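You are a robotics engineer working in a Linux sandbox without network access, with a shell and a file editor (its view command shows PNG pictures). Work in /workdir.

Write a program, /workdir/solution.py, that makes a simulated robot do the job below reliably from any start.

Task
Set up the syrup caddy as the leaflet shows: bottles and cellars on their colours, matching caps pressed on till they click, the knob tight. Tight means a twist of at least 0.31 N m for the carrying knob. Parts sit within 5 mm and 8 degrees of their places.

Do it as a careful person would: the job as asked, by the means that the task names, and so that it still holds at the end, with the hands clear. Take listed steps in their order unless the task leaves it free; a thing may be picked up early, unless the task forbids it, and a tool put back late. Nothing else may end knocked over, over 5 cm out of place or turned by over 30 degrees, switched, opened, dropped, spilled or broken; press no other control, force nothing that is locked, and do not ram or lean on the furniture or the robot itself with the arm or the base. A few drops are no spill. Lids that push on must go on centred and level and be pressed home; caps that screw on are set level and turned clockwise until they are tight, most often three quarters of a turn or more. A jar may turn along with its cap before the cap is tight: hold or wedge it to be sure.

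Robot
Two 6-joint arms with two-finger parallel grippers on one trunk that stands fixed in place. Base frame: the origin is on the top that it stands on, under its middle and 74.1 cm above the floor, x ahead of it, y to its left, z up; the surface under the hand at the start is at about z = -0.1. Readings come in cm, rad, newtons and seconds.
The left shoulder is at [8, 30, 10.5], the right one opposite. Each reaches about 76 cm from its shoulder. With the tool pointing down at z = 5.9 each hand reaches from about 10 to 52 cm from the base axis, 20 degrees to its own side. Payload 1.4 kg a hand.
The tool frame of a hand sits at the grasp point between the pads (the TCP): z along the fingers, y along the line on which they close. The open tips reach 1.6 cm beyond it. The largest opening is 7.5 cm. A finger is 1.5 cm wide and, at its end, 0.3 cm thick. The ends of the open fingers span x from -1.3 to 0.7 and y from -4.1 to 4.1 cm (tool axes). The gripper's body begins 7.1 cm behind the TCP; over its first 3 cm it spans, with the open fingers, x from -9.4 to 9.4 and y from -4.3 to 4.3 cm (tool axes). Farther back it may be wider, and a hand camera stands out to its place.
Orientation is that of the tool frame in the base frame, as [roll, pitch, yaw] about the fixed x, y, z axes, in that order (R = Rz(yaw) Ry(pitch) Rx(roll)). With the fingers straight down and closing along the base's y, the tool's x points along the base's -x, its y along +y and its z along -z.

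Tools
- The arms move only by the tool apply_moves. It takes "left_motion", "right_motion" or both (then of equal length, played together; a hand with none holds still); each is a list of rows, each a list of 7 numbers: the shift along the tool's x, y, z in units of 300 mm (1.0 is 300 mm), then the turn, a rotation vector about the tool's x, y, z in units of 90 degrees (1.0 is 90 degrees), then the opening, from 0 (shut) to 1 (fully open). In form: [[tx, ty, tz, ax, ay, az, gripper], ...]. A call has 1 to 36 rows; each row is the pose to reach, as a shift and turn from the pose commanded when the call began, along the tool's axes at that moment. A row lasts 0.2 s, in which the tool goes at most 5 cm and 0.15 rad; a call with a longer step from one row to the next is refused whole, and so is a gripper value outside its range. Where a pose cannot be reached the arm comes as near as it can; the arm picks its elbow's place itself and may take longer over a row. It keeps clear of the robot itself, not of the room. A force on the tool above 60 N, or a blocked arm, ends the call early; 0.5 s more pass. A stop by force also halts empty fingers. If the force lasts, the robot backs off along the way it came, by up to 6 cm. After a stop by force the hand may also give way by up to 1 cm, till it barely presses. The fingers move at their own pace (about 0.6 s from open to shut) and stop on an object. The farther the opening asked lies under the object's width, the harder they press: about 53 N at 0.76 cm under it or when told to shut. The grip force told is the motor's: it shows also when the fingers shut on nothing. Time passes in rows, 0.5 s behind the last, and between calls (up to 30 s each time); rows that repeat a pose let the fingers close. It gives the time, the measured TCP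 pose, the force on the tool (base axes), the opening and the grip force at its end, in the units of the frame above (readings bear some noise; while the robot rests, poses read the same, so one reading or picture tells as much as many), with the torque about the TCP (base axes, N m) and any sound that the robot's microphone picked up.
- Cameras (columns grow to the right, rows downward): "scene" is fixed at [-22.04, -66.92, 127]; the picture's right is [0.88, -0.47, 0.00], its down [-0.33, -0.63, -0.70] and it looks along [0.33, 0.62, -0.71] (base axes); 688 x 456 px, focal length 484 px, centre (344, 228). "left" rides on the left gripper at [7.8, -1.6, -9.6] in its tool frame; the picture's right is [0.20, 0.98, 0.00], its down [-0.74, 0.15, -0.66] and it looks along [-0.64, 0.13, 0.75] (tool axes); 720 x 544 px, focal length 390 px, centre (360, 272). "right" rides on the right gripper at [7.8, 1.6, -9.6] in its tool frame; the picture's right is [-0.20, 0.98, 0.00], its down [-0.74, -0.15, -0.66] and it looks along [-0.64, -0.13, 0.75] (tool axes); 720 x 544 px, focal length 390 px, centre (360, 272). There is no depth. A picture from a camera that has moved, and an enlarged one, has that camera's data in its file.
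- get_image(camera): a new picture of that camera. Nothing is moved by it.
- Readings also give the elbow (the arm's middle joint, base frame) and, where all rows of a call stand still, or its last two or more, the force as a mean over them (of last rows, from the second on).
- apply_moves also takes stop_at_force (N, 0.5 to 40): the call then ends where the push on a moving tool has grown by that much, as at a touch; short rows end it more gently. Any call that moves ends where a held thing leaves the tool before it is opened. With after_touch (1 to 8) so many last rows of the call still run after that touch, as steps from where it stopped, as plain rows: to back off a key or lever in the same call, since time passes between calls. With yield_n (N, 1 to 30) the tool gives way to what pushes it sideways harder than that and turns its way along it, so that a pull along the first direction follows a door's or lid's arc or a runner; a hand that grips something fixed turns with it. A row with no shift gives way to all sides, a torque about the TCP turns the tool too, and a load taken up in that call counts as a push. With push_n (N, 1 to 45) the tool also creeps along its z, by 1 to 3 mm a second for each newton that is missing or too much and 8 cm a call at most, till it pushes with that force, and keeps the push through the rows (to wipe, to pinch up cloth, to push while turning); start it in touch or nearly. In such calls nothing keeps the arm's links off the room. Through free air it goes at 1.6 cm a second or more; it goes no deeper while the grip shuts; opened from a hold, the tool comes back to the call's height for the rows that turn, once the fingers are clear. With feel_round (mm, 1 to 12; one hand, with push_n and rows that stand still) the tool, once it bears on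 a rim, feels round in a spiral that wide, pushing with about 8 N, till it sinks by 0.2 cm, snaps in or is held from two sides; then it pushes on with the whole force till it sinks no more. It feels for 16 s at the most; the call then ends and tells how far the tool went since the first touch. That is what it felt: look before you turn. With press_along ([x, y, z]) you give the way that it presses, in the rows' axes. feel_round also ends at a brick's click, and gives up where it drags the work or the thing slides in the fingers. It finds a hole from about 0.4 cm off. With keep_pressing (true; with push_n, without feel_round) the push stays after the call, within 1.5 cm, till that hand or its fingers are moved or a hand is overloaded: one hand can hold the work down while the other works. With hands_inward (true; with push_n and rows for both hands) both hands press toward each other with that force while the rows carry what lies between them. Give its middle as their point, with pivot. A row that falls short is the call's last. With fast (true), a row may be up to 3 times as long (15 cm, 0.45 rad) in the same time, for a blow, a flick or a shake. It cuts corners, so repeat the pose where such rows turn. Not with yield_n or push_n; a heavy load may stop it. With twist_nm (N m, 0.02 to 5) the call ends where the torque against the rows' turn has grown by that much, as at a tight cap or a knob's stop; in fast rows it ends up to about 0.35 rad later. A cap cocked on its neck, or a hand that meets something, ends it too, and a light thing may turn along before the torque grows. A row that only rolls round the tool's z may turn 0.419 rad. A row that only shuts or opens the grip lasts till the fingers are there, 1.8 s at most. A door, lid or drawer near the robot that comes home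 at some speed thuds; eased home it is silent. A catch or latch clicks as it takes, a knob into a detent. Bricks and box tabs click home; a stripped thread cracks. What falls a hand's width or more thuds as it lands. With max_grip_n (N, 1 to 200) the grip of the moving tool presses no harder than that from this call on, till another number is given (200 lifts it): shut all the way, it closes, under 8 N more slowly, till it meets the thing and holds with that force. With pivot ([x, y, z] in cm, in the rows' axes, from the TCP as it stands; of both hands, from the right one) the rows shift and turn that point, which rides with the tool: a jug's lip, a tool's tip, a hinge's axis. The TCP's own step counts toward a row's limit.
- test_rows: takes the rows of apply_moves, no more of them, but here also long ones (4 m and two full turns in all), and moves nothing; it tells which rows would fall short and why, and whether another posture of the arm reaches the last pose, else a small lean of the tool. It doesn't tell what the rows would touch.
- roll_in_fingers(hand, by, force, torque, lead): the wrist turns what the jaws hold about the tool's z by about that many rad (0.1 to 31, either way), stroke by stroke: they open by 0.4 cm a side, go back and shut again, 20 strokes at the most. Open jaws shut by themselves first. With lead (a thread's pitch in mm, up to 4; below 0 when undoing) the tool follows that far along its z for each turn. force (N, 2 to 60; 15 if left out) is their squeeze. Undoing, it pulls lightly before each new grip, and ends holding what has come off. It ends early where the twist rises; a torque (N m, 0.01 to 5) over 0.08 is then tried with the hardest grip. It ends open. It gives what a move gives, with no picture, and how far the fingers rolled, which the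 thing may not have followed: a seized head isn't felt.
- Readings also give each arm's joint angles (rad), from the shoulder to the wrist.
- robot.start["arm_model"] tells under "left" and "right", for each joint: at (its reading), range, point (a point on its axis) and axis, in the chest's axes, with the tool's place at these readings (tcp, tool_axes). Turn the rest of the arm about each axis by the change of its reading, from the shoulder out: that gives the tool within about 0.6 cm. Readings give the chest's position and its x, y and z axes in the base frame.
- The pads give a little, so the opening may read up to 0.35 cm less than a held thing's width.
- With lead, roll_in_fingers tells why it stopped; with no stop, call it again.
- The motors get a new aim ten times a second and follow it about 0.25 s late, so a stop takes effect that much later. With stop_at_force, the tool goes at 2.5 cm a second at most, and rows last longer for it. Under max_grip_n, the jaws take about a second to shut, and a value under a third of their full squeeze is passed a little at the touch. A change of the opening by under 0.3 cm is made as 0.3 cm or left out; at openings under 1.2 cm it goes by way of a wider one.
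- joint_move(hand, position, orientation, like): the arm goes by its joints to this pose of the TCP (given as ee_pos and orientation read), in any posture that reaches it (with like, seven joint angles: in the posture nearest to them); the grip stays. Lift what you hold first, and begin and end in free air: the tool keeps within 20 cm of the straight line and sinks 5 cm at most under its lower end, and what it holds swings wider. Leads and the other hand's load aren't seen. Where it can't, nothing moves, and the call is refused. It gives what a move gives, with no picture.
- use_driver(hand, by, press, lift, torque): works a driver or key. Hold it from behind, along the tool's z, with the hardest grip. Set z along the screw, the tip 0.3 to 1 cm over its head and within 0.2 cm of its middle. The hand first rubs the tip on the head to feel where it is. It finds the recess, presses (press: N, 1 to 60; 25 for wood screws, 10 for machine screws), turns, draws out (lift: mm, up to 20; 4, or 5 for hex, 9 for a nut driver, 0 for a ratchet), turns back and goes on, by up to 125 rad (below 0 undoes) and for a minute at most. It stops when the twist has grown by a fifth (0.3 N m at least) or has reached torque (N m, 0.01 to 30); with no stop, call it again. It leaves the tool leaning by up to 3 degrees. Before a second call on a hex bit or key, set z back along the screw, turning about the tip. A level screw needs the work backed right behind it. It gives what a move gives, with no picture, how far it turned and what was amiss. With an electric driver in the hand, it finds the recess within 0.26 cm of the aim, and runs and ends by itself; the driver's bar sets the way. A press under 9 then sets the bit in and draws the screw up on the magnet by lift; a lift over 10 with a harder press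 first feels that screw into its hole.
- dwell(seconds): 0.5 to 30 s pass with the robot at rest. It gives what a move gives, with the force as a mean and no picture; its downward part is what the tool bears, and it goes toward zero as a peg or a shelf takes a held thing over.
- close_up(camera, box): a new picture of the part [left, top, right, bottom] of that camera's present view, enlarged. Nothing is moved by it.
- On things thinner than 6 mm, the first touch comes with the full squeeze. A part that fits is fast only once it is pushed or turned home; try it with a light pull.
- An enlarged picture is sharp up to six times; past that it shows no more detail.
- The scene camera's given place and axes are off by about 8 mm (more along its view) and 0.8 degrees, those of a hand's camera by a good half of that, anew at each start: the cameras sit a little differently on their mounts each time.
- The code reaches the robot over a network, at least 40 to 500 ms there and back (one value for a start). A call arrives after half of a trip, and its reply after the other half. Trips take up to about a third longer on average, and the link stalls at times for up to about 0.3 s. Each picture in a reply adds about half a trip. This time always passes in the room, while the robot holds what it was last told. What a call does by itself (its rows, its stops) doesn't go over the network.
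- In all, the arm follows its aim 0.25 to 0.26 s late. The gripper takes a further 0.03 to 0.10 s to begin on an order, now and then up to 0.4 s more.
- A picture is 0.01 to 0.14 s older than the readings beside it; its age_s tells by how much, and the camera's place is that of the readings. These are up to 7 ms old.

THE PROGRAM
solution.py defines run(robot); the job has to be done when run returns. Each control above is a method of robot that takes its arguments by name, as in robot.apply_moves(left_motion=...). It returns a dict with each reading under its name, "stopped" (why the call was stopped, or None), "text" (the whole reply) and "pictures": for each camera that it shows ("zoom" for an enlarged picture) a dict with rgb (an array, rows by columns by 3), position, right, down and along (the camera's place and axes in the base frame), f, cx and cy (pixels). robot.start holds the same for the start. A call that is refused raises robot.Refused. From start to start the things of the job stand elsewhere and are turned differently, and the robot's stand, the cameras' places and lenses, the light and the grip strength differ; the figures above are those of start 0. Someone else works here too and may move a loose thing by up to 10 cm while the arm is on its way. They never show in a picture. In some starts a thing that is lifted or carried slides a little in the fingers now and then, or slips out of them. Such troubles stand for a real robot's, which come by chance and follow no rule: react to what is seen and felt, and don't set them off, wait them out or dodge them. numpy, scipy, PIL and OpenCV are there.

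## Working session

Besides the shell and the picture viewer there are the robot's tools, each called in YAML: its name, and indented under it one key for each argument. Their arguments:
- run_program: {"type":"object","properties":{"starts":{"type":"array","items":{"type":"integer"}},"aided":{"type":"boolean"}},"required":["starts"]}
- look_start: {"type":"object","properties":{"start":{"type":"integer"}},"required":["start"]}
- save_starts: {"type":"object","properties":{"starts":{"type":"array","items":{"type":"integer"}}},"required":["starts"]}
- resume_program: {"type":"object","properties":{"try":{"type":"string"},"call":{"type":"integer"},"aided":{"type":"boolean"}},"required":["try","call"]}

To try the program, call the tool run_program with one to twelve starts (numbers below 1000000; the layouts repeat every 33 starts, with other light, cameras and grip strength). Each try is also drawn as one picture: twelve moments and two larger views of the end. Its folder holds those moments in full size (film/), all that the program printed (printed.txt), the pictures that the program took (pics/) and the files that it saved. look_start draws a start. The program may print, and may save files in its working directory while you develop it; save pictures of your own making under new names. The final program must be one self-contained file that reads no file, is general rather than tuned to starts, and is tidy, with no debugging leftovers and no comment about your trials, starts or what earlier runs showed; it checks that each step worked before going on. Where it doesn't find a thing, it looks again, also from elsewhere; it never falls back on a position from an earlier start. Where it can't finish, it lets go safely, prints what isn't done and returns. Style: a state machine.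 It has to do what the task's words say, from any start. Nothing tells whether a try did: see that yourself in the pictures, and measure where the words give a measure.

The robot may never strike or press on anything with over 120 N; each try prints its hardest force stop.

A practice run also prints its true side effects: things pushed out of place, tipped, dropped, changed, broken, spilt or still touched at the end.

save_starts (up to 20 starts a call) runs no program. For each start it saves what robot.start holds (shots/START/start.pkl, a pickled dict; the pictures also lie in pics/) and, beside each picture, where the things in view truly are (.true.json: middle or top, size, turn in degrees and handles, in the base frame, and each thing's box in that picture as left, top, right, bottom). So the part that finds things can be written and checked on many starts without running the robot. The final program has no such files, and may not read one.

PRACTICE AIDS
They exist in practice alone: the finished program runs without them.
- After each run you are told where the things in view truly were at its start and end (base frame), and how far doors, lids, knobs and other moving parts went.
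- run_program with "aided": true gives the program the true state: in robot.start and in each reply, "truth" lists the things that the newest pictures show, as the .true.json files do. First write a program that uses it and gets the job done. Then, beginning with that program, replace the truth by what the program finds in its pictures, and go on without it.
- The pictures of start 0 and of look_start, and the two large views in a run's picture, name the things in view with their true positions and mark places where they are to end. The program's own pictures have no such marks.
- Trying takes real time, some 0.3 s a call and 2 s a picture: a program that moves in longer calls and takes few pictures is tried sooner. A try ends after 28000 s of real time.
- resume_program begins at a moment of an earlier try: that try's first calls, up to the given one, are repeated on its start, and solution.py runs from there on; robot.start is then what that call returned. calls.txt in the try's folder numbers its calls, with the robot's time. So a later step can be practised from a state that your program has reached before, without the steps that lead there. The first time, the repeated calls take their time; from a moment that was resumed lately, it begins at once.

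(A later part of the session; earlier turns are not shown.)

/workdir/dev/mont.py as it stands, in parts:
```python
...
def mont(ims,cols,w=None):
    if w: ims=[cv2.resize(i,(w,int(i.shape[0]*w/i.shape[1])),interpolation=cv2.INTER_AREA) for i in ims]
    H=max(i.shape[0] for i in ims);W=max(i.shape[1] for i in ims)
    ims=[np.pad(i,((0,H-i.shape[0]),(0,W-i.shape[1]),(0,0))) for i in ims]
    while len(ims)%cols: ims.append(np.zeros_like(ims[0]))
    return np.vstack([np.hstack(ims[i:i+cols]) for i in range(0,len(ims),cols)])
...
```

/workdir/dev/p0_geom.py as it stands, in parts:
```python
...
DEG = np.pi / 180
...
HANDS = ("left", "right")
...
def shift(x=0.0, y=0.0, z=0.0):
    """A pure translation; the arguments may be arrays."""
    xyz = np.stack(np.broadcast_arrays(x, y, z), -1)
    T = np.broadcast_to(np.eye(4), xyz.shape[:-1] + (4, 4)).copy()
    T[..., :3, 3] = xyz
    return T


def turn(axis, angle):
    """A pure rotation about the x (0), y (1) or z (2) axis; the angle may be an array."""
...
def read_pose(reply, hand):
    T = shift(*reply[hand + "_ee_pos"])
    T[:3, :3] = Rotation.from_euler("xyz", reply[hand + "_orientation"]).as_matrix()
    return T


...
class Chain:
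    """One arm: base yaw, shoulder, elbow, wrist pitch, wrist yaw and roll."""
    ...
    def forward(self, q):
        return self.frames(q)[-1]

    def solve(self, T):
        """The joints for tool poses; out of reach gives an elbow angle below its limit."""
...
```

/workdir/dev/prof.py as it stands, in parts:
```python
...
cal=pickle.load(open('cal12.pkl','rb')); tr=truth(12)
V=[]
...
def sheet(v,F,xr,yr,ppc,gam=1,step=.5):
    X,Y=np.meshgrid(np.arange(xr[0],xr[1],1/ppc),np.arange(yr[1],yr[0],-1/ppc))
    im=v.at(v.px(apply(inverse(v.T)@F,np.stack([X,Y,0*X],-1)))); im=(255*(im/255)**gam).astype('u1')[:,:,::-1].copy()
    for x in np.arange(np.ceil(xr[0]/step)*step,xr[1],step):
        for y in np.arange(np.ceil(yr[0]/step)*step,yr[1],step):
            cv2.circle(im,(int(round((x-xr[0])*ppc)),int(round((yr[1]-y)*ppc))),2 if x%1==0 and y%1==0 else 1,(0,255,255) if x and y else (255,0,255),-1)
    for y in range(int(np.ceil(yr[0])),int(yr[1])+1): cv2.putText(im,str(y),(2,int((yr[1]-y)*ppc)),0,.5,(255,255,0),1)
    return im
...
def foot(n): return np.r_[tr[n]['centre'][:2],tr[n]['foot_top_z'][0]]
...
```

```bash
cd /workdir && cat dev/t3.py dev/prof.py dev/err2.py dev/common.py dev/fit0.py && cat dev/probe3.py && head -c 1500 dev/probe3_data.py
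```

```text
import prof
from p2_vision import *
from mont import mont
from common import truth
tr=truth(12)
def F(n): return shift(*prof.foot(n))@shift(z=-.2)@turn(2,tr[n]['yaw']*DEG)
W={'apple syrup bottle':bottle_shape('green'),'red pour cap':cap_shape('red'),'blue pour cap':cap_shape('blue'),'yellow pour cap':cap_shape('yellow'),'green pour cap':cap_shape('green'),'small salt cellar':cellar_shape(),'small pepper cellar':cellar_shape(),'short spacer':spacer_shape(2.6),'long spacer':spacer_shape(6.1),'carrying knob':knob_shape(),'hotcake sign':sign_shape(),'guide plate':plate_shape(),'cherry syrup bottle':bottle_shape('red'),'blueberry syrup bottle':bottle_shape('blue')}
P={n:F(n) for n in W}; W['caddy']=caddy_shape(); P['caddy']=prof.cal['left']['Cd']
def draw(im,v,shape,pose,bl,S=1):
    rows=v.outline(shape,pose,bl)
    if len(rows)==0: return
    e,n,ok=v.find_edges(rows,pose,3); uv=v.trace(rows,pose)[0]; d=np.abs(((uv-e)*n).sum(1))
    for p,o,dd in zip(uv,ok,d): cv2.circle(im,tuple(((p+.5)*S*8).astype(int)),12,(0,255,0) if o and dd<1 else (0,200,255) if o else (255,0,255),-1,cv2.LINE_AA,3)
if __name__=='__main__':
  ims=[]
  for i in (1,2,3,7,10,25,27,31,32,34,37,40):
    o=prof.V[i]; v=View(dict(rgb=o.rgb,f=o.f,cx=o.c[0]+.5,cy=o.c[1]+.5)); Ti=inverse(o.T); im=v.rgb[:,:,::-1].copy(); txt=''
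    for n in W:
        bl=[(W[m],Ti@P[m],.15) for m in W if m!=n]
        if len(v.outline(W[n],Ti@P[n],bl))<20: continue
        t=time.time(); f=v.locate(W[n],Ti@P[n],bl,spread(.3,[.5,.5,2]),grid(.06,.45,.45),.06); draw(im,v,W[n],f.pose,bl); txt+=f' {n[:7]} {f.quality:.2f}'
    print(i,txt,'%.2f'%(time.time()-t)); ims.append(im)
  cv2.imwrite('../pics/m.png',mont(ims,4,500))
from err2 import torque
from fit0 import *
from common import *
from mont import mont
cal=pickle.load(open('cal12.pkl','rb')); tr=truth(12)
V=[]
for h,n,p in pickle.load(open('../runs/007_start12/parts.pkl','rb')):
    v=View(p); c=cal[h]; q=c['C'].solve(v.T@inverse(c['m0']))[None]
    v.T=(c['B']@c['C'].forward(q+c['dq']+c['comp']*torque(c['C'],q))@c['mount'])[0]; V.append(v)
def sheet(v,F,xr,yr,ppc,gam=1,step=.5):
    X,Y=np.meshgrid(np.arange(xr[0],xr[1],1/ppc),np.arange(yr[1],yr[0],-1/ppc))
    im=v.at(v.px(apply(inverse(v.T)@F,np.stack([X,Y,0*X],-1)))); im=(255*(im/255)**gam).astype('u1')[:,:,::-1].copy()
    for x in np.arange(np.ceil(xr[0]/step)*step,xr[1],step):
        for y in np.arange(np.ceil(yr[0]/step)*step,yr[1],step):
            cv2.circle(im,(int(round((x-xr[0])*ppc)),int(round((yr[1]-y)*ppc))),2 if x%1==0 and y%1==0 else 1,(0,255,255) if x and y else (255,0,255),-1)
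    for y in range(int(np.ceil(yr[0])),int(yr[1])+1): cv2.putText(im,str(y),(2,int((yr[1]-y)*ppc)),0,.5,(255,255,0),1)
    return im
def side(i,foot,xr,yr,ppc,gam=1):
    v=V[i]; d=unit((foot-v.T[:3,3])*[1,1,0]); F=shift(*foot); F[:3,:3]=np.array([np.cross(d,UP),UP,-d]).T
    return sheet(v,F,xr,yr,ppc,gam)
def foot(n): return np.r_[tr[n]['centre'][:2],tr[n]['foot_top_z'][0]]
if __name__=='__main__':
    a=[side(2,foot('apple syrup bottle'),(-3,3),(-1.2,10.8),70),side(11,foot('small pepper cellar'),(-2.1,2.1),(-.8,8.2),93,.7),
       np.vstack([side(5,foot('red pour cap'),(-2.5,2.5),(-.6,3.6),100),side(32,foot('carrying knob'),(-2.5,2.5),(0,4.2),100)]),
       np.vstack([side(14,cal['left']['Cd'][:3,3],(-2.5,2.5),(11.2,14),100),side(41,foot('guide plate'),(-2.5,2.5),(-1,4),100,.5)])]
    H=max(x.shape[0] for x in a); cv2.imwrite('../pics/m.png',np.hstack([np.pad(x,((0,H-x.shape[0]),(0,4),(0,0))) for x in a]))
from p0_geom import *
import pickle
from scipy.optimize import least_squares
np.set_printoptions(precision=2,suppress=True,linewidth=190)
D=pickle.load(open('D.pkl','rb'))
def torque(C,q):
    sh,el,pi,ce,to=C.frames(q)
    ms=[(1.5,(sh[:,:3,3]+el[:,:3,3])/2,1),(1.0,(el[:,:3,3]+pi[:,:3,3])/2,2),(.47,(pi[:,:3,3]+ce[:,:3,3])/2,3),(.4,ce[:,:3,3],4),(.6,apply(to,[-3.6,0,-9.]),5)]
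    ax=[None,(sh[:,:3,1],sh[:,:3,3]),(el[:,:3,1],el[:,:3,3]),(pi[:,:3,1],pi[:,:3,3]),(ce[:,:3,0],ce[:,:3,3]),(ce[:,:3,2],ce[:,:3,3])]
    t=np.zeros_like(q)
    for j in range(1,6):
        for m,p,k in ms:
            if k>=j: t[:,j]+=(np.cross(p-ax[j][1],[0,0,-.0981*m])*ax[j][0]).sum(1)
    return t
blocks=dict(dq=(6,.05),mt=(3,.5),mr=(3,.02),bt=(3,1),br=(3,.01),comp=(6,.01),back=(6,.005),gain=(6,.02),scale=(1,.03),len=(3,.3),bsg=(6,.005))
if __name__=='__main__':
  for use in (['dq','mt','mr','scale'],['dq','mt','mr','scale','bt','br'],['dq','mt','mr','scale','bt','br','comp'],['dq','mt','mr','scale','bt','br','comp','back'],['dq','mt','mr','scale','bt','br','comp','back','gain','len']):
    print(use)
    for d in D:
        C=d['C']; tq=torque(C,d['q']); sig=np.concatenate([[blocks[u][1]]*blocks[u][0] for u in use])
        def un(x):
            p={k:np.zeros(v[0]) for k,v in blocks.items()}; i=0
            for u in use: p[u]=(x*sig)[i:i+blocks[u][0]]; i+=blocks[u][0]
            return p
        def res(x):
            p=un(x); q=d['q']+p['dq']+p['comp']*tq+p['back']*np.tanh(d['lag']/.002)+p['gain']*(d['q']-d['q'].mean(0))
            import copy; C2=copy.copy(C); C2.upper+=p['len'][0]; C2.fore+=p['len'][1]; C2.wrist+=p['len'][2]
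            cam=C2.forward(q)@d['mount']@from_vector(np.r_[p['mt'],p['mr']]); M=d['M'].copy(); M[:,:3,3]*=1+p['scale']
            E=inverse(d['Cd']@from_vector(np.r_[p['bt'],p['br']]))@cam@M
            return np.c_[E[:,:3,3]/.05,Rotation.from_matrix(E[:,:3,:3]).as_rotvec()/(.15*DEG)]
        o=least_squares(lambda x:np.r_[res(x).ravel(),x],np.zeros(len(sig)),loss='soft_l1',f_scale=2); p=un(o.x); r=res(o.x); rm=1.48*np.median(np.abs(r),0)
        print(' ',d['s'],d['h'][0],len(r),'mm',rm[:3]*.5,'deg',rm[3:]*.15,*([f'\n        '+' '.join(f'{u} {p[u]*(1/DEG if u in("dq","mr","br","comp","back") else 100 if u in ("gain","scale") else 1)}' for u in use)] if len(use)==8 else []))
import json,glob,pickle,numpy as np
def truth(s):
    d={}
    for c in ['scene','left','right']:
        for t in json.load(open(f'/workdir/shots/{s}/pics/000_{c}.true.json'))['things']:
            if 'size' in t: d[t['name']]=t
    return d
def start(s): return pickle.load(open(f'/workdir/shots/{s}/start.pkl','rb'))
from p0_geom import *
import pickle
class View:
    def __init__(s,p):
        rgb=p['rgb']
        if rgb.ndim<3: rgb=cv2.imdecode(rgb,1)
        s.rgb=rgb; s.img=cv2.GaussianBlur(rgb.astype('f4'),(0,0),.7); s.f=p['f']; s.c=np.array([p['cx'],p['cy']])-.5
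        s.T=shift(*p['position']); U,_,V=np.linalg.svd(np.array([p['right'],p['down'],p['along']]).T); s.T[:3,:3]=U@V
    def px(s,P): return P[...,:2]/P[...,2:]*s.f+s.c
    def at(s,uv): return cv2.remap(s.img,uv[...,0].astype('f4'),uv[...,1].astype('f4'),cv2.INTER_LINEAR,borderMode=cv2.BORDER_REPLICATE)
def circle(c,r,n=40):
    a=np.arange(n)*2*np.pi/n; N=np.stack([np.cos(a),np.sin(a),0*a],1); return np.array(c)+r*N,np.cross(UP,N),N
TINT=dict(red=(1,-.7,-.3),green=(-1,.8,.2),blue=(-.7,-.3,1),yellow=(.55,.45,-1),black=(-.3,-.3,-.3),white=(.3,.3,.3))
def edges(v,M,P,Tn,N,W,L):
    C=apply(M,P); uv=v.px(C); t=unit(v.px(apply(M,P+.01*Tn))-uv); n=np.stack([-t[:,1],t[:,0]],1)
    n*=np.sign(((v.px(apply(M,P+.01*N))-uv)*n).sum(1))[:,None]
    s=np.arange(-L-1,L+1.1,.5); pr=sum(v.at(uv[:,None]+s[:,None]*n[:,None]+k*t[:,None]) for k in(-1,0,1))/3
    G=pr[:,:-2]-pr[:,2:]; sc=np.where(np.abs(W).sum(1)[:,None]>0,(G*W[:,None]).sum(2),np.linalg.norm(G,axis=2)); s=s[1:-1]
    k=(sc*np.exp(-.5*(s/L)**2))[:,1:-1].argmax(1)+1; i=np.arange(len(k)); a,b,c=sc[i,k-1],sc[i,k],sc[i,k+1]
    d=s[k]+.5*np.clip(.5*(a-c)/np.minimum(a-2*b+c,-1e-6),-1,1); h,w=v.rgb.shape[:2]
    ok=(b>5)&(b>=a)&(b>=c)&(uv>2).all(1)&(uv<[w-3,h-3]).all(1)
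    return uv+d[:,None]*n,n,ok
def blobs(v):
    hsv=cv2.cvtColor(v.img/255,cv2.COLOR_RGB2HSV); H,S,V=np.moveaxis(hsv,2,0); out=[]
    for name,m in dict(red=(np.abs(wrap(H-355,360))<15)&(S>.5),yellow=(np.abs(H-46)<9)&(S>.55),green=(np.abs(H-140)<30)&(S>.35),blue=(np.abs(H-220)<18)&(S>.45)).items():
        m=cv2.morphologyEx((m&(V>.2)).astype('u1'),cv2.MORPH_OPEN,np.ones((3,3)))
        n,lab,st,cen=cv2.connectedComponentsWithStats(m)
        out+=[(name,cen[i],st[i,4]) for i in range(1,n) if 200<st[i,4]<15000]
    return out
DISC=dict(blue=(-6.2,3.2,2.25),green=(6.2,3.2,2.25),yellow=(-6.2,-3.2,2.25),red=(6.2,-3.2,2.25),black=(0,4.1,1.47),white=(0,-4.1,1.47))
def model(D):
    cs=[circle((x,y,0),r) for x,y,r in D.values()]
    return [np.vstack([c[k] for c in cs]) for k in range(3)]+[np.repeat([TINT[k] for k in D],40,0)]
def refine(v,M,mod,Ls=(12,8,5,3,2)):
    P=mod[0]
    for L in Ls:
        e,n,ok=edges(v,M,*mod,L)
        for it in range(4):
            res=lambda X:((v.px(apply(X,P))-e)*n).sum(1)
            r=res(M); J=np.stack([(res(M@from_vector(d*1e-4))-r)/1e-4 for d in np.eye(6)],1)
            w=ok/(1+(r/(L*.2))**2); M=M@from_vector(-np.linalg.solve(J.T@(w[:,None]*J)+1e-3*np.eye(6),J.T@(w*r)))
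    r=res(M); good=ok&(np.abs(r)<1)
    return M,e,n,good,r
def find(v,z):
    B=[]
    for name,c,a in blobs(v):
        d=v.T[:3,:3]@np.r_[(c-v.c)/v.f,1]
        if d[2]<-.15: B.append((name,c,(v.T[:3,3]+d*(z-v.T[2,3])/d[2])[:2]))
    best=(0,None)
    for k in(4,3):
      for S in itertools.combinations(B,k):
        if len({s[0] for s in S})<k: continue
        m=np.array([complex(*DISC[s[0]][:2]) for s in S]); w=np.array([complex(*s[2]) for s in S])
        a=np.vdot(m-m.mean(),w-w.mean())/np.vdot(m-m.mean(),m-m.mean()); err=np.abs(a*(m-m.mean())+w.mean()-w).max()
        if not(.7<abs(a)<1.4 and err<1.8): continue
        o=w.mean()-a*m.mean(); M=inverse(v.T)@shift(o.real,o.imag,z)@turn(2,np.angle(a))
        rv,tv=cv2.Rodrigues(M[:3,:3])[0],M[:3,3].reshape(3,1).copy()
        rv,tv=cv2.solvePnPRefineLM(np.c_[m.real,m.imag,0*m.real],np.array([s[1] for s in S]),np.array([[v.f,0,v.c[0]],[0,v.f,v.c[1]],[0,0,1]]),None,rv,tv)
        out=refine(v,from_vector(np.r_[tv.ravel(),rv.ravel()]),model(DISC))
        if out[3].sum()>best[0]: best=(out[3].sum(),out)
      if best[0]>150: break
    return best[1]
if __name__=='__main__':
    from scipy.optimize import least_squares
    obs=[]
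    for s,z in((0,.9),(12,.9),(17,.3)):
        d=pickle.load(open(f'../runs/006_start{s}/cal.pkl','rb'))
        for e in d['log']:
            if 'pic' in e:
                v=View(e['pic']); o=find(v,z)
                if o is not None and o[3].sum()>60: obs.append([s,e,v,o[0]])
        print(s,len(obs))
    names=list(DISC)
    for rep in range(5):
        mod=model(DISC); A=np.zeros((18,18)); b=np.zeros(18); rs=[]
        for ob in obs:
            v=ob[2]; M,e,n,g,r=refine(v,ob[3],mod,(6,4,3)); ob[3]=M; g=np.abs(r)<(2 if rep<2 else .7); rs.append((np.median(np.abs(r)),g.sum()))
            if g.sum()<120: continue
            res=lambda X,P:((v.px(apply(X,P))-e)*n).sum(1)
            J=np.stack([(res(M@from_vector(d*1e-4),mod[0])-r)/1e-4 for d in np.eye(6)],1)[g]
            K=np.zeros((240,18))
            for j,dP in enumerate((np.array([1,0,0]),np.array([0,1,0]),mod[2])):
                dd=(res(M,mod[0]+1e-4*dP)-r)/1e-4
                for i in range(6): K[40*i:40*i+40,3*i+j]=dd[40*i:40*i+40]
            K=K[g]; K-=J@np.linalg.lstsq(J,K,rcond=None)[0]; A+=K.T@K; b+=K.T@r[g]
        x=np.array(list(DISC.values()))-np.linalg.solve(A+10*np.eye(18),b).reshape(6,3); DISC=dict(zip(names,x)); print(np.median(rs,0),x.round(3).tolist())
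    pickle.dump([(o[0],o[1],o[3]) for o in obs],open('obs.pkl','wb'))
import pickle
def run(robot):
    st=robot.start; C={h:Chain(st,h) for h in HANDS}; cmd={h:read_pose(st,h) for h in HANDS}; log=[]; fine=[]
    def path(h,G):
        q0,q1=C[h].solve(cmd[h]),C[h].solve(G); n=1
        while True:
            Ts=C[h].forward(np.linspace(q0,q1,n+1)); D=np.array([to_vector(d) for d in inverse(Ts[:-1])@Ts[1:]])
            if np.linalg.norm(D[:,:3],axis=1).max()<4.5 and np.linalg.norm(D[:,3:],axis=1).max()<.145: return Ts[1:]
            n+=1
    def play(h,Ts,**kw):
        for k in range(0,len(Ts),36):
            rows=[[*map(float,to_vector(inverse(cmd[h])@T)/np.r_[[30]*3,[np.pi/2]*3]),1] for T in Ts[k:k+36]]
            r=robot.apply_moves(**{h+'_motion':rows},**kw); cmd[h]=Ts[k:k+36][-1]
        return r
    for h,q,box,n in PLAN:
        r=play(h,path(h,C[h].forward(q)))
        if box:
            g=robot.close_up(camera=h,box=box)['pictures']['zoom']; log.append((h,n,dict(g,rgb=cv2.imencode('.png',g['rgb'])[1])))
    pickle.dump(log,open('parts.pkl','wb'))
    h='left'; G=shift(34,20,20)@hand_turn(-.3,.35)
    def show(tag,r):
        M=read_pose(r,h); print(tag,'t',r['t'],'read-G mm',((M[:3,3]-G[:3,3])*10).round(1),'cmd-read deg',((C[h].solve(cmd[h])-C[h].solve(M))/DEG).round(2),'F',r[h+'_force'])
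    play(h,path(h,shift(z=3)@G))
    r=robot.joint_move(hand=h,position=G[:3,3].tolist(),orientation=Rotation.from_matrix(G[:3,:3]).as_euler('xyz').tolist()); cmd[h]=G; show('joint_move',r)
    show('dwell',robot.dwell(seconds=3))
    for ax in range(3):
        for v in(.1,.2,.3,.5,.4,.3,.2,0): show(f'{"xyz"[ax]}{v}',play(h,[shift(*np.eye(3)[ax]*v)@G]))
    for k in range(3):
        show('down',play(h,[shift(z=z)@G for z in(1,2,1,.4,0)]))
    for k in range(3):
        play(h,[shift(*np.random.uniform(-1,1,3))@G]); q=C[h].solve(G)
        show('dither',play(h,[C[h].forward(q+a*DEG*np.array([1,-1,1,1,1,1])) for a in(1,-.8,.6,-.45,.3,-.2,.1,0)]))
PLAN=[('left', [0.0, -0.1219, 1.5126, 1.2273, -0.0, 0.0], None, 'home'), ('left', [0.2404, -0.3814, 1.983, 1.1715, 0.2748, -1.2681], [334, 25, 646, 261], 'apple syrup bottle'), ('left', [-0.3451, -0.2053, 1.9055, 1.3013, -0.314, -1.2988], [218, 0, 576, 266], 'apple syrup bottle'), ('left', [-1.1318, -0.6306, 2.224, 1.1211, -0.8819, -1.6578], [376, 37, 679, 266], 'apple syrup bottle'), ('left', [0.0056, 0.2796, 1.2396, 1.4657, 0.3388, -0.4694], [428, 17, 562, 119], 'red pour cap'), ('left', [-0.1923, -0.2495, 1.9402, 1.0384, -0.1085, -0.2705], [236, 8, 387, 122], 'red pour cap'), ('left', [0.5958, -0.5914, 2.2429, 1.013, 0.7777, 1.3089], [171, 11, 298, 107], 'red pour cap'), ('left', [0.5654, -0.1817, 1.8985, 1.0963, 0.284, -1.4865], [424, 53, 663, 233], 'small salt cellar'), ('left', [-0.1233, -0.1573, 1.8519, 1.2708, -0.3352, -1.2971], [279, 31, 527, 219], 'small salt cellar'), ('left', [-0.621, -0.3046, 2.0826, 1.1451, -0.8207, -1.4608], [332, 4, 585, 196], 'small salt cellar'), ('left', [0.835, -0.1784, 1.6711, 1.3995, 0.1007, -1.6464], [414, 6, 627, 168], 'small pepper cellar'), ('left', [0.3683, -0.6259, 2.222, 0.8745, -0.0255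, -1.014], [379, 30, 639, 227], 'small pepper cellar'), ('left', [-0.9227, -0.4812, 2.1148, 1.2895, -0.8324, -1.5853], [442, 100, 623, 237], 'small pepper cellar'), ('left', [-0.2894, -0.0489, 1.5888, 1.2646, 0.4283, -1.51], [370, 55, 511, 161], 'tip'), ('left', [-0.3337, -0.6045, 2.4685, 0.1611, 0.4037, -1.5805], [436, 61, 620, 201], 'tip'), ('left
```

View /workdir/start0/pics/000_scene.png

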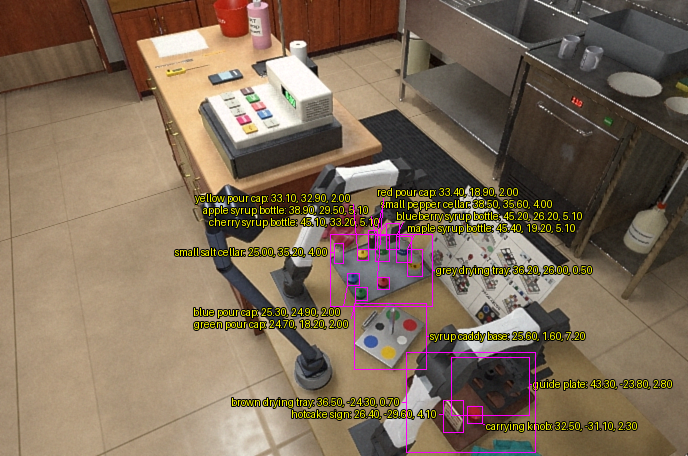

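```bash
cd /workdir && cat dev/probe2.py && ls pics && cat shots/0/pics/*scene.true.json | head -c 2500
```

```text
import pickle
def hand_points(w=7.5):
    P=[]
    for sg in(-1,1):
        for x,z,th in((.5,1.6,.3),(-.8,1.6,.3),(.6,-2,1.2),(-4.3,-2,.8),(.7,-5.8,2.5),(-5,-5.8,2.5),(-9.5,-4.4,1.5)):
            P+=[(x,sg*w/2,z),(x,sg*(w/2+th),z)]
    P+=[(x,y,z) for x in(-9.4,-4.4,.8) for y in(-4.3,0,4.3) for z in(-7.1,-9)]
    P+=[(x,y,-10.5) for x in(2,4,6,8,10) for y in(-2,2)]+[(8.6,0,-9)]
    return np.array(P)
def run(robot):
    st=robot.start; C={h:Chain(st,h) for h in HANDS}; cmd={h:read_pose(st,h) for h in HANDS}
    tr={t['name']:t for t in st['truth']}; base=tr['syrup caddy base']; bc=np.array(base['centre']); bc[2]-=6.2
    rng=np.random.default_rng(1); HP=hand_points(); log=[]; cur=dict(st)
    def safe(T):
        P=apply(T,HP).reshape(-1,3); d=np.hypot(*(P[:,:2]-bc[:2]).T)
        return ((P[:,2]>np.where(d<6.5,17,np.where(np.abs(P[:,1]-bc[1])<10,5,12.5)))&(P[:,0]<46+.25*P[:,2])&(P[:,0]>10)).all()
    def path(h,G):
        q0,q1=C[h].solve(cmd[h]),C[h].solve(G); n=1
        while True:
            Ts=C[h].forward(np.linspace(q0,q1,n+1)); D=np.array([to_vector(d) for d in inverse(Ts[:-1])@Ts[1:]])
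            if np.linalg.norm(D[:,:3],axis=1).max()<4 and np.linalg.norm(D[:,3:],axis=1).max()<.14: return Ts[1:]
            n+=1
    def go(h,G,pic=True):
        rows=[[*map(float,to_vector(inverse(cmd[h])@T)/np.r_[[30]*3,[np.pi/2]*3]),1] for T in path(h,G)]
        r=robot.apply_moves(**{h+'_motion':rows}); cmd[h]=G; cur.update(r)
        if r['stopped']: print(r['stopped'])
        e=dict(h=h,cmd=G,r={k:v for k,v in r.items() if k not in('pictures','truth')})
        if pic:
            g=robot.get_image(camera=h); p=g['pictures'][h]; e['r2']={k:v for k,v in g.items() if k not in('pictures','truth')}
            e['pic']=dict(p,rgb=cv2.imencode('.png',p['rgb'])[1])
        log.append(e)
    for h in HANDS:
        side=1 if h=='left' else -1
        home=shift(36,30*side,24)@hand_turn(0,30*DEG); go(h,home,False)
        cam0=st['pictures'][h]; M=shift(*cam0['position']); M[:3,:3]=np.array([cam0['right'],cam0['down'],cam0['along']]).T; M=inverse(read_pose(st,h))@M
        n=0; tries=0
        while n<26 and tries<400000:
            tries+=1
            G=shift(*(bc+rng.uniform([-22,-25,6],[14,25,30])))@turn(2,rng.uniform(-2.8,2.8))@turn(1,rng.uniform(-.35,.35))@hand_turn(0,rng.uniform(0,.5))@turn(0,rng.uniform(-.3,.3))
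            c=apply(inverse(G@M),bc)
            if not(14<c[2]<36 and abs(c[0]/c[2])<.4 and -.45<c[1]/c[2]<-.2): continue
            if C[h].room(C[h].solve(G))<.08 or not safe(G): continue
            Ts=path(h,G)
            if len(Ts)>30 or not safe(Ts): continue
            go(h,G); n+=1
            if n in(5,15):
                for k in range(6):
                    for sg in(1,-1) if n==5 else(-1,1):
                        if (k%2==0)!=(n==5): continue
                        q=C[h].solve(G); q[k]+=.025*sg; go(h,C[h].forward(q),False); go(h,G)
        print(h,n,tries)
        up=shift(cmd[h][0,3],cmd[h][1,3],30)@hand_turn(C[h].solve(cmd[h])[0],50*DEG)
        for z in np.arange(cmd[h][2,3],36,2):
            for t in(30,40,50):
                up=shift(cmd[h][0,3],cmd[h][1,3],z)@hand_turn(C[h].solve(cmd[h])[0],t*DEG)
                if C[h].room(C[h].solve(up))>.05 and safe(path(h,up)):
                    old=cmd[h]; cmd[h]=up; ok=safe(path(h,home)); cmd[h]=old
                    if ok: break
            else: continue
            break
        go(h,up,False); go(h,home,False)
    pickle.dump(dict(start={k:v for k,v in st.items() if k!='pictures'},log=log),open('cal.pkl','wb'))
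l1.png
l2.png
lay.png
m.png
m2.png
sc0.png
sc12.png
sc16.png
sc4.png
sc8.png
{"time_s": 0.0, "things": [{"name": "syrup caddy base", "centre": [25.6, 1.6, 7.2], "size": [19.0, 15.2, 14.5], "yaw": 27.0, "tilt": 0, "foot_top_z": [-0.1, 14.4], "box": [354, 303, 426, 369]}, {"name": "maple syrup bottle", "centre": [45.4, 19.2, 5.1], "size": [4.6, 4.6, 9.6], "yaw": -89.0, "tilt": 0, "foot_top_z": [0.3, 9.9], "box": [407, 249, 422, 276]}, {"name": "cherry syrup bottle", "centre": [45.1, 33.2, 5.1], "size": [4.6, 4.6, 9.6], "yaw": -89.0, "tilt": 0, "foot_top_z": [0.3, 9.9], "box": [386, 223, 399, 249]}, {"name": "blueberry syrup bottle", "centre": [45.2, 26.2, 5.1], "size": [4.6, 4.6, 9.6], "yaw": -89.0, "tilt": 0, "foot_top_z": [0.3, 9.9], "box": [396, 236, 411, 262]}, {"name": "apple syrup bottle", "centre": [38.9, 29.5, 5.1], "size": [4.6, 4.6, 9.6], "yaw": -89.0, "tilt": 0, "foot_top_z": [0.3, 9.9], "box": [375, 235, 389, 261]}, {"name": "small salt cellar", "centre": [25.0, 35.2, 4.0], "size": [3.0, 3.0, 7.4], "yaw": -60.0, "tilt": 0, "foot_top_z": [0.3, 7.7], "box": [334, 243, 343, 263]}, {"name": "small pepper cellar", "centre": [38.5, 35.6, 4.0], "size": [3.0, 3.0, 7.4], "yaw": -45.0, "tilt": 0, "foot_top_z": [0.3, 7.7], "box": [368, 230, 377, 249]}, {"name": "guide plate", "centre": [43.3, -23.8, 2.8], "size": [18.4, 12.6, 3.2], "yaw": -86.0, "tilt": 0, "foot_top_z": [1.2, 4.4], "box": [451, 357, 529, 415]}, {"name": "hotcake sign", "centre": [26.4, -29.6, 4.1], "size": [6.0, 0.4, 7.5], "yaw": -86.0, "tilt": 0, "foot_top_z": [0.3, 7.8], "box": [443, 400, 463, 432]}, {"name": "yellow pour cap", "centre": [33.1, 32.9, 2.0], "size": [3.8, 3.8, 3.3], "yaw": -89.0, "tilt": 0, "foot_top_z": [0.3, 3.6], "box": [357, 249, 368, 260]}, {"name": "red pour cap", "centre": [33.4, 18.9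, 2.0], "size": [3.8, 3.8, 3.3], "yaw": -89.0, "tilt": 0, "foot_top_z": [0.3, 3.6], "box": [377, 277, 389, 289]}, {"name": "blue pour cap", "centre": [25.3, 24.9, 2.0], "size": [3.8, 3.8, 3.3], "yaw": 60.0, "tilt": 0, "foot_top_z": [0.3, 3.6], "box": [347, 273, 359, 285]}, {"name": "green pour cap", "centre": [24.7, 18.2, 2.0], "size": [3.8, 3.8, 3.3], "yaw": 149.0, "tilt": 0, "foot_top_z": [0.3, 3.6], "box": [355, 287, 367, 300]}, {"name": "carrying knob", "centre": [32.5, -31.1, 2.3], "size": [3.6, 3.6, 3.9], "yaw": -86.0, "tilt": 0, "foot_top_z": [0.3, 4.2], "box": [467, 406, 482, 423]}, {"name": "grey drying tray", "centre": [36.2, 26.0, 0.5], "size": [23.0, 28.0, 1.1], "yaw": -89.0, "tilt": 0, "foot_top_z": [-0.1, 1.0], "box": [330, 234, 432, 306]}, {"name":
```

View /workdir/pics/lay.png

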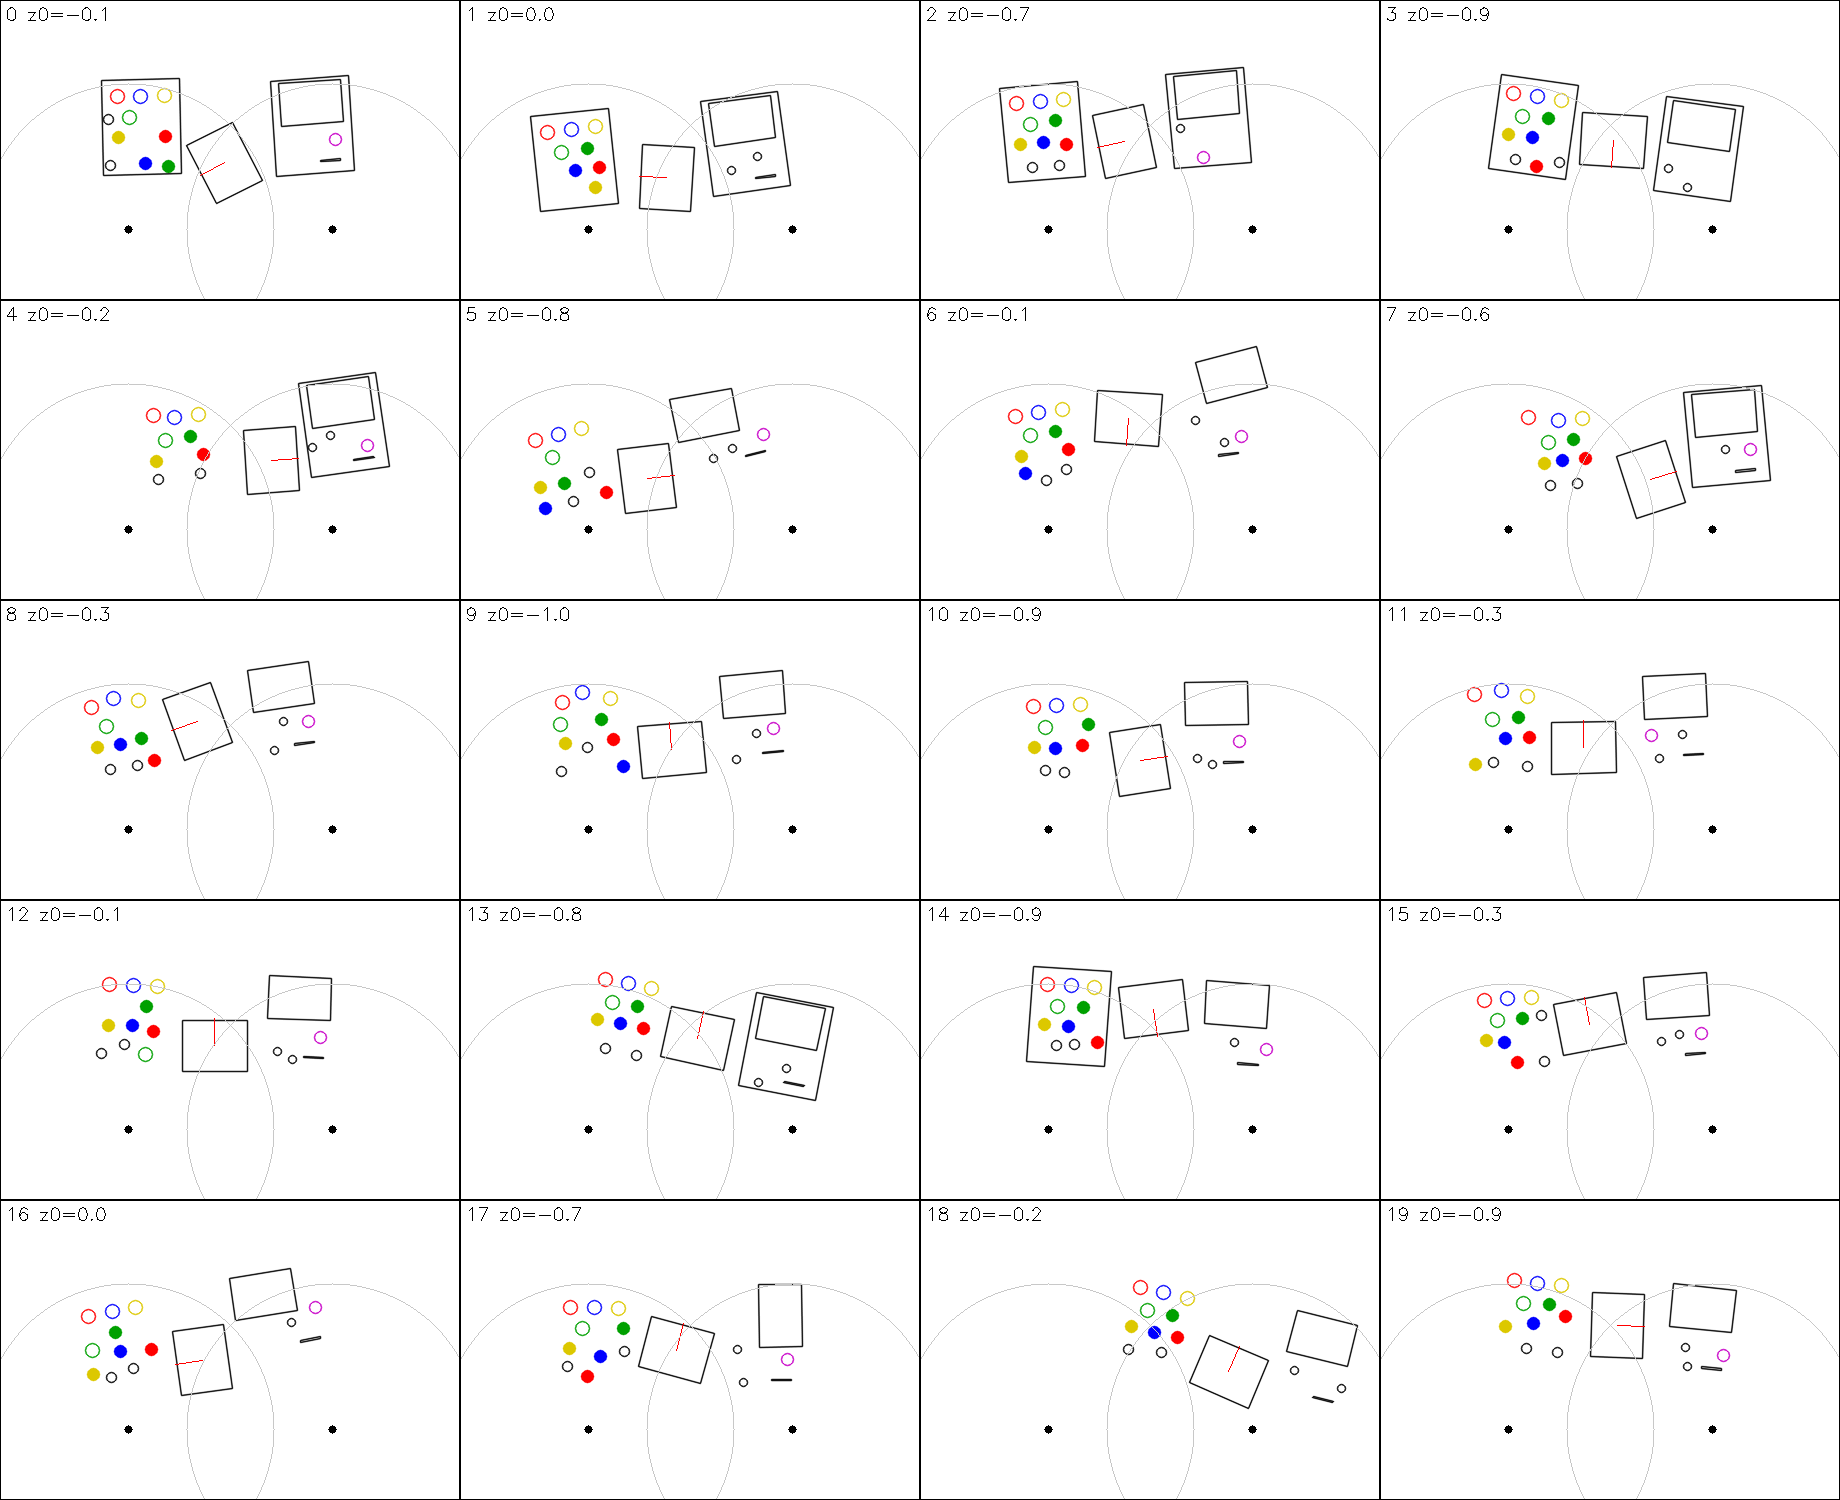

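```bash
cd /workdir/dev && python3 t3.py && cat mont.py
```

```text
1  apple s 0.54 red pou 0.81 blue po 0.84 yellow  0.94 green p 0.82 small s 0.62 small p 0.48 0.02
2  apple s 0.59 red pou 0.76 blue po 0.77 green p 0.81 small s 0.53 small p 0.61 cherry  0.48 blueber 0.67 0.02
3  red pou 0.79 0.03
7  apple s 0.50 blue po 0.86 yellow  0.93 small s 0.62 small p 0.66 0.02
10  yellow  0.84 small p 0.67 0.02
25  short s 0.91 0.03
27  short s 0.73 long sp 0.88 0.02
31  carryin 0.68 guide p 0.30 0.02
32  carryin 0.67 guide p 0.24 0.02
34  long sp 0.86 carryin 0.93 hotcake 1.00 guide p 0.38 0.02
37  guide p 0.52 0.03
40  guide p 0.73 0.02
import sys,cv2,numpy as np
def mont(ims,cols,w=None):
    if w: ims=[cv2.resize(i,(w,int(i.shape[0]*w/i.shape[1])),interpolation=cv2.INTER_AREA) for i in ims]
    H=max(i.shape[0] for i in ims);W=max(i.shape[1] for i in ims)
    ims=[np.pad(i,((0,H-i.shape[0]),(0,W-i.shape[1]),(0,0))) for i in ims]
    while len(ims)%cols: ims.append(np.zeros_like(ims[0]))
    return np.vstack([np.hstack(ims[i:i+cols]) for i in range(0,len(ims),cols)])
if __name__=='__main__':
    out,cols,w=sys.argv[1],int(sys.argv[2]),int(sys.argv[3])
    ims=[]
    for f in sys.argv[4:]:
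        i=cv2.imread(f); cv2.putText(i,f.split('/')[-1][:-4],(4,18),0,.6,(0,255,255),2); ims.append(i)
    cv2.imwrite(out,mont(ims,cols,w))
```

View /workdir/pics/m.png

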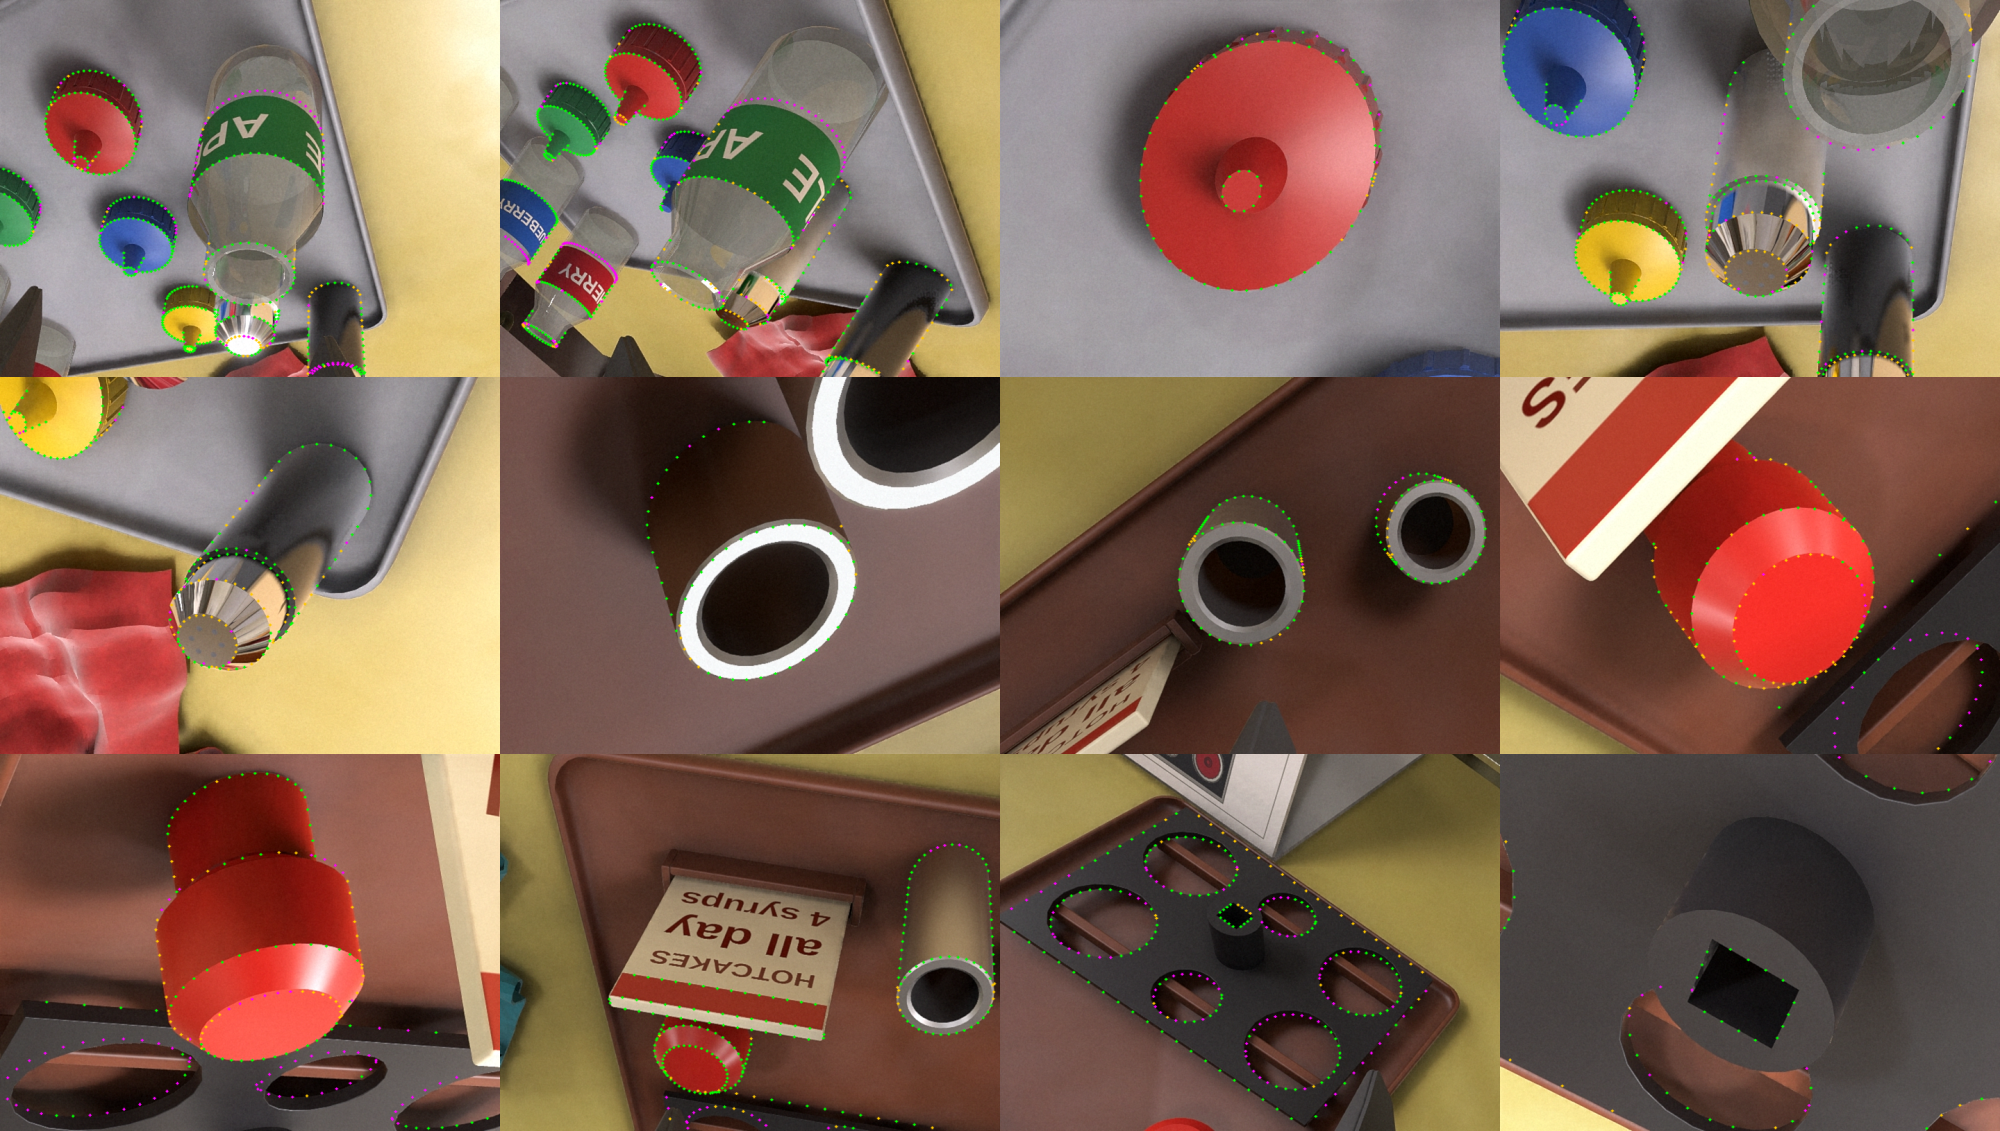

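```bash
cd /workdir/dev && rm -f obs2.pkl && cat > k1.py <<'E'
from p0_geom import *
import pickle
np.set_printoptions(precision=2,suppress=True,linewidth=190)
for s in (0,12,17):
    d=pickle.load(open(f'../runs/006_start{s}/cal.pkl','rb'))
    for h in HANDS:
        C=Chain(d['start'],h); L=[];T=[]
        for e in d['log']:
            if e['h']!=h: continue
            r=e['r']; M=read_pose(r,h); q=C.solve(M); lag=C.solve(e['cmd'])-q
            dT=C.forward(q+1e-5*np.eye(6)); J=np.c_[(dT[:,:3,3]-M[:3,3])/1e-5/100,Rotation.from_matrix(dT[:,:3,:3]@M[:3,:3].T).as_rotvec()/1e-5]
            M=C.forward(q); J=np.c_[(dT[:,:3,3]-M[:3,3])/1e-5/100,Rotation.from_matrix(dT[:,:3,:3]@M[:3,:3].T).as_rotvec()/1e-5]
            T.append(-J@np.r_[r[h+'_force'],r[h+'_ft_torque']]); L.append(lag)
        L,T=np.array(L),np.array(T)
        print(s,h,'lag sd',L.std(0)/DEG,'mean',L.mean(0)/DEG,'tau sd',T.std(0),'K',np.array([np.polyfit(L[:,j],T[:,j],1)[0] for j in range(6)]),'corr',np.array([np.corrcoef(L[:,j],T[:,j])[0,1] for j in range(6)]))
print(e['r']['text'])
E
python3 k1.py; cat > k2.py <<'E'
from prof import *
print(tr['guide plate'],tr['syrup caddy base'])
F=shift(*foot('guide plate'))@turn(2,tr['guide plate']['yaw']*DEG)
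ims=[sheet(V[i],F@shift(z=.6),(-10.5,10.5),(-7.5,7.5),45,.55,1) for i in (36,37,38,39)]
cv2.imwrite('../pics/m.png',mont(ims,2))
E
python3 k2.py
```

```text
0 left lag sd [0.3  0.35 0.47 0.37 0.3  0.32] mean [-0.   -0.08  0.05 -0.02  0.05 -0.04] tau sd [0.14 0.2  0.53 0.33 0.08 0.05] K [-0.09 -7.77 22.11 -4.38 -0.34  2.13] corr [-0.   -0.24  0.34 -0.08 -0.02  0.22]
0 right lag sd [0.3  0.32 0.4  0.33 0.32 0.39] mean [-0.08  0.08 -0.19  0.17 -0.04 -0.07] tau sd [0.16 0.21 0.47 0.28 0.09 0.05] K [ 4.58 -5.61 28.67 -5.12 -3.38  2.51] corr [ 0.15 -0.15  0.43 -0.1  -0.21  0.34]
12 left lag sd [0.63 0.34 0.48 0.41 0.53 0.55] mean [-0.06 -0.09  0.18 -0.05 -0.03 -0.1 ] tau sd [0.16 0.26 0.55 0.33 0.11 0.07] K [-1.43 -8.95 29.35 -6.27  2.55  0.58] corr [-0.1  -0.21  0.45 -0.13  0.22  0.08]
12 right lag sd [0.31 0.35 0.37 0.29 0.29 0.29] mean [-0.01 -0.04  0.12 -0.15  0.06  0.  ] tau sd [0.17 0.2  0.45 0.29 0.09 0.05] K [  7.79  -9.92  31.76 -11.41  -3.34   1.39] corr [ 0.25 -0.3   0.46 -0.2  -0.18  0.13]
17 left lag sd [0.25 0.32 0.35 0.28 0.31 0.32] mean [-0.01 -0.14  0.1  -0.08  0.04 -0.03] tau sd [0.17 0.19 0.44 0.28 0.11 0.05] K [ 6.49 -9.57 33.94 -8.96 -1.64  1.37] corr [ 0.17 -0.28  0.47 -0.16 -0.08  0.16]
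17 right lag sd [0.21 0.32 0.32 0.25 0.27 0.29] mean [-0.   -0.09  0.03  0.    0.02 -0.  ] tau sd [0.17 0.25 0.53 0.33 0.09 0.05] K [  5.77 -21.82  63.94 -12.64  -1.29   0.84] corr [ 0.12 -0.48  0.68 -0.17 -0.07  0.09]
t: 194.3
left_ee_pos: [35.86, 29.98, 24.24]
left_orientation: [3.135, 0.53, 3.139]
left_force: [0.1, -0.3, 0.7]
left_ft_torque: [0.01, 0.01, -0.02]
left_gripper_width: 7.5
left_grasp_force: 0.0
left_joint angles: [0.005, -0.129, 0.0, 1.511, 1.23, 1.58, 0.003]
left_elbow: [4.6, 30.0, 36.7]
right_ee_pos: [36.15, -29.87, 23.78]
right_orientation: [-3.138, 0.513, -3.131]
right_force: [-1.0, -0.3, -1.9]
right_ft_torque: [0.0, -0.07, 0.01]
right_gripper_width: 7.5
right_grasp_force: 0.1
right_joint angles: [0.005, -0.11, 0.0, 1.508, 1.232, 1.571, -0.005]
right_elbow: [5.1, -30.0, 36.7]
right joints allow a turn about the tool's z of: [2.094, -2.094]
chest position: [0.0, 0.01, 10.51]
chest axes: [[1.0, 0.0, 0.0], [0.0, 1.0, 0.0], [0.0, 0.0, 1.0]]
{'name': 'guide plate', 'centre': [44.6, -20.5, 2.8], 'size': [18.4, 12.6, 3.2], 'yaw': -92.0, 'tilt': 0, 'foot_top_z': [1.2, 4.4], 'box': [370, 16, 720, 291]} {'name': 'syrup caddy base', 'centre': [30.6, 4.5, 7.2], 'size': [19.0, 15.2, 14.5], 'yaw': -90.0, 'tilt': 0, 'foot_top_z': [-0.1, 14.4]}
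```

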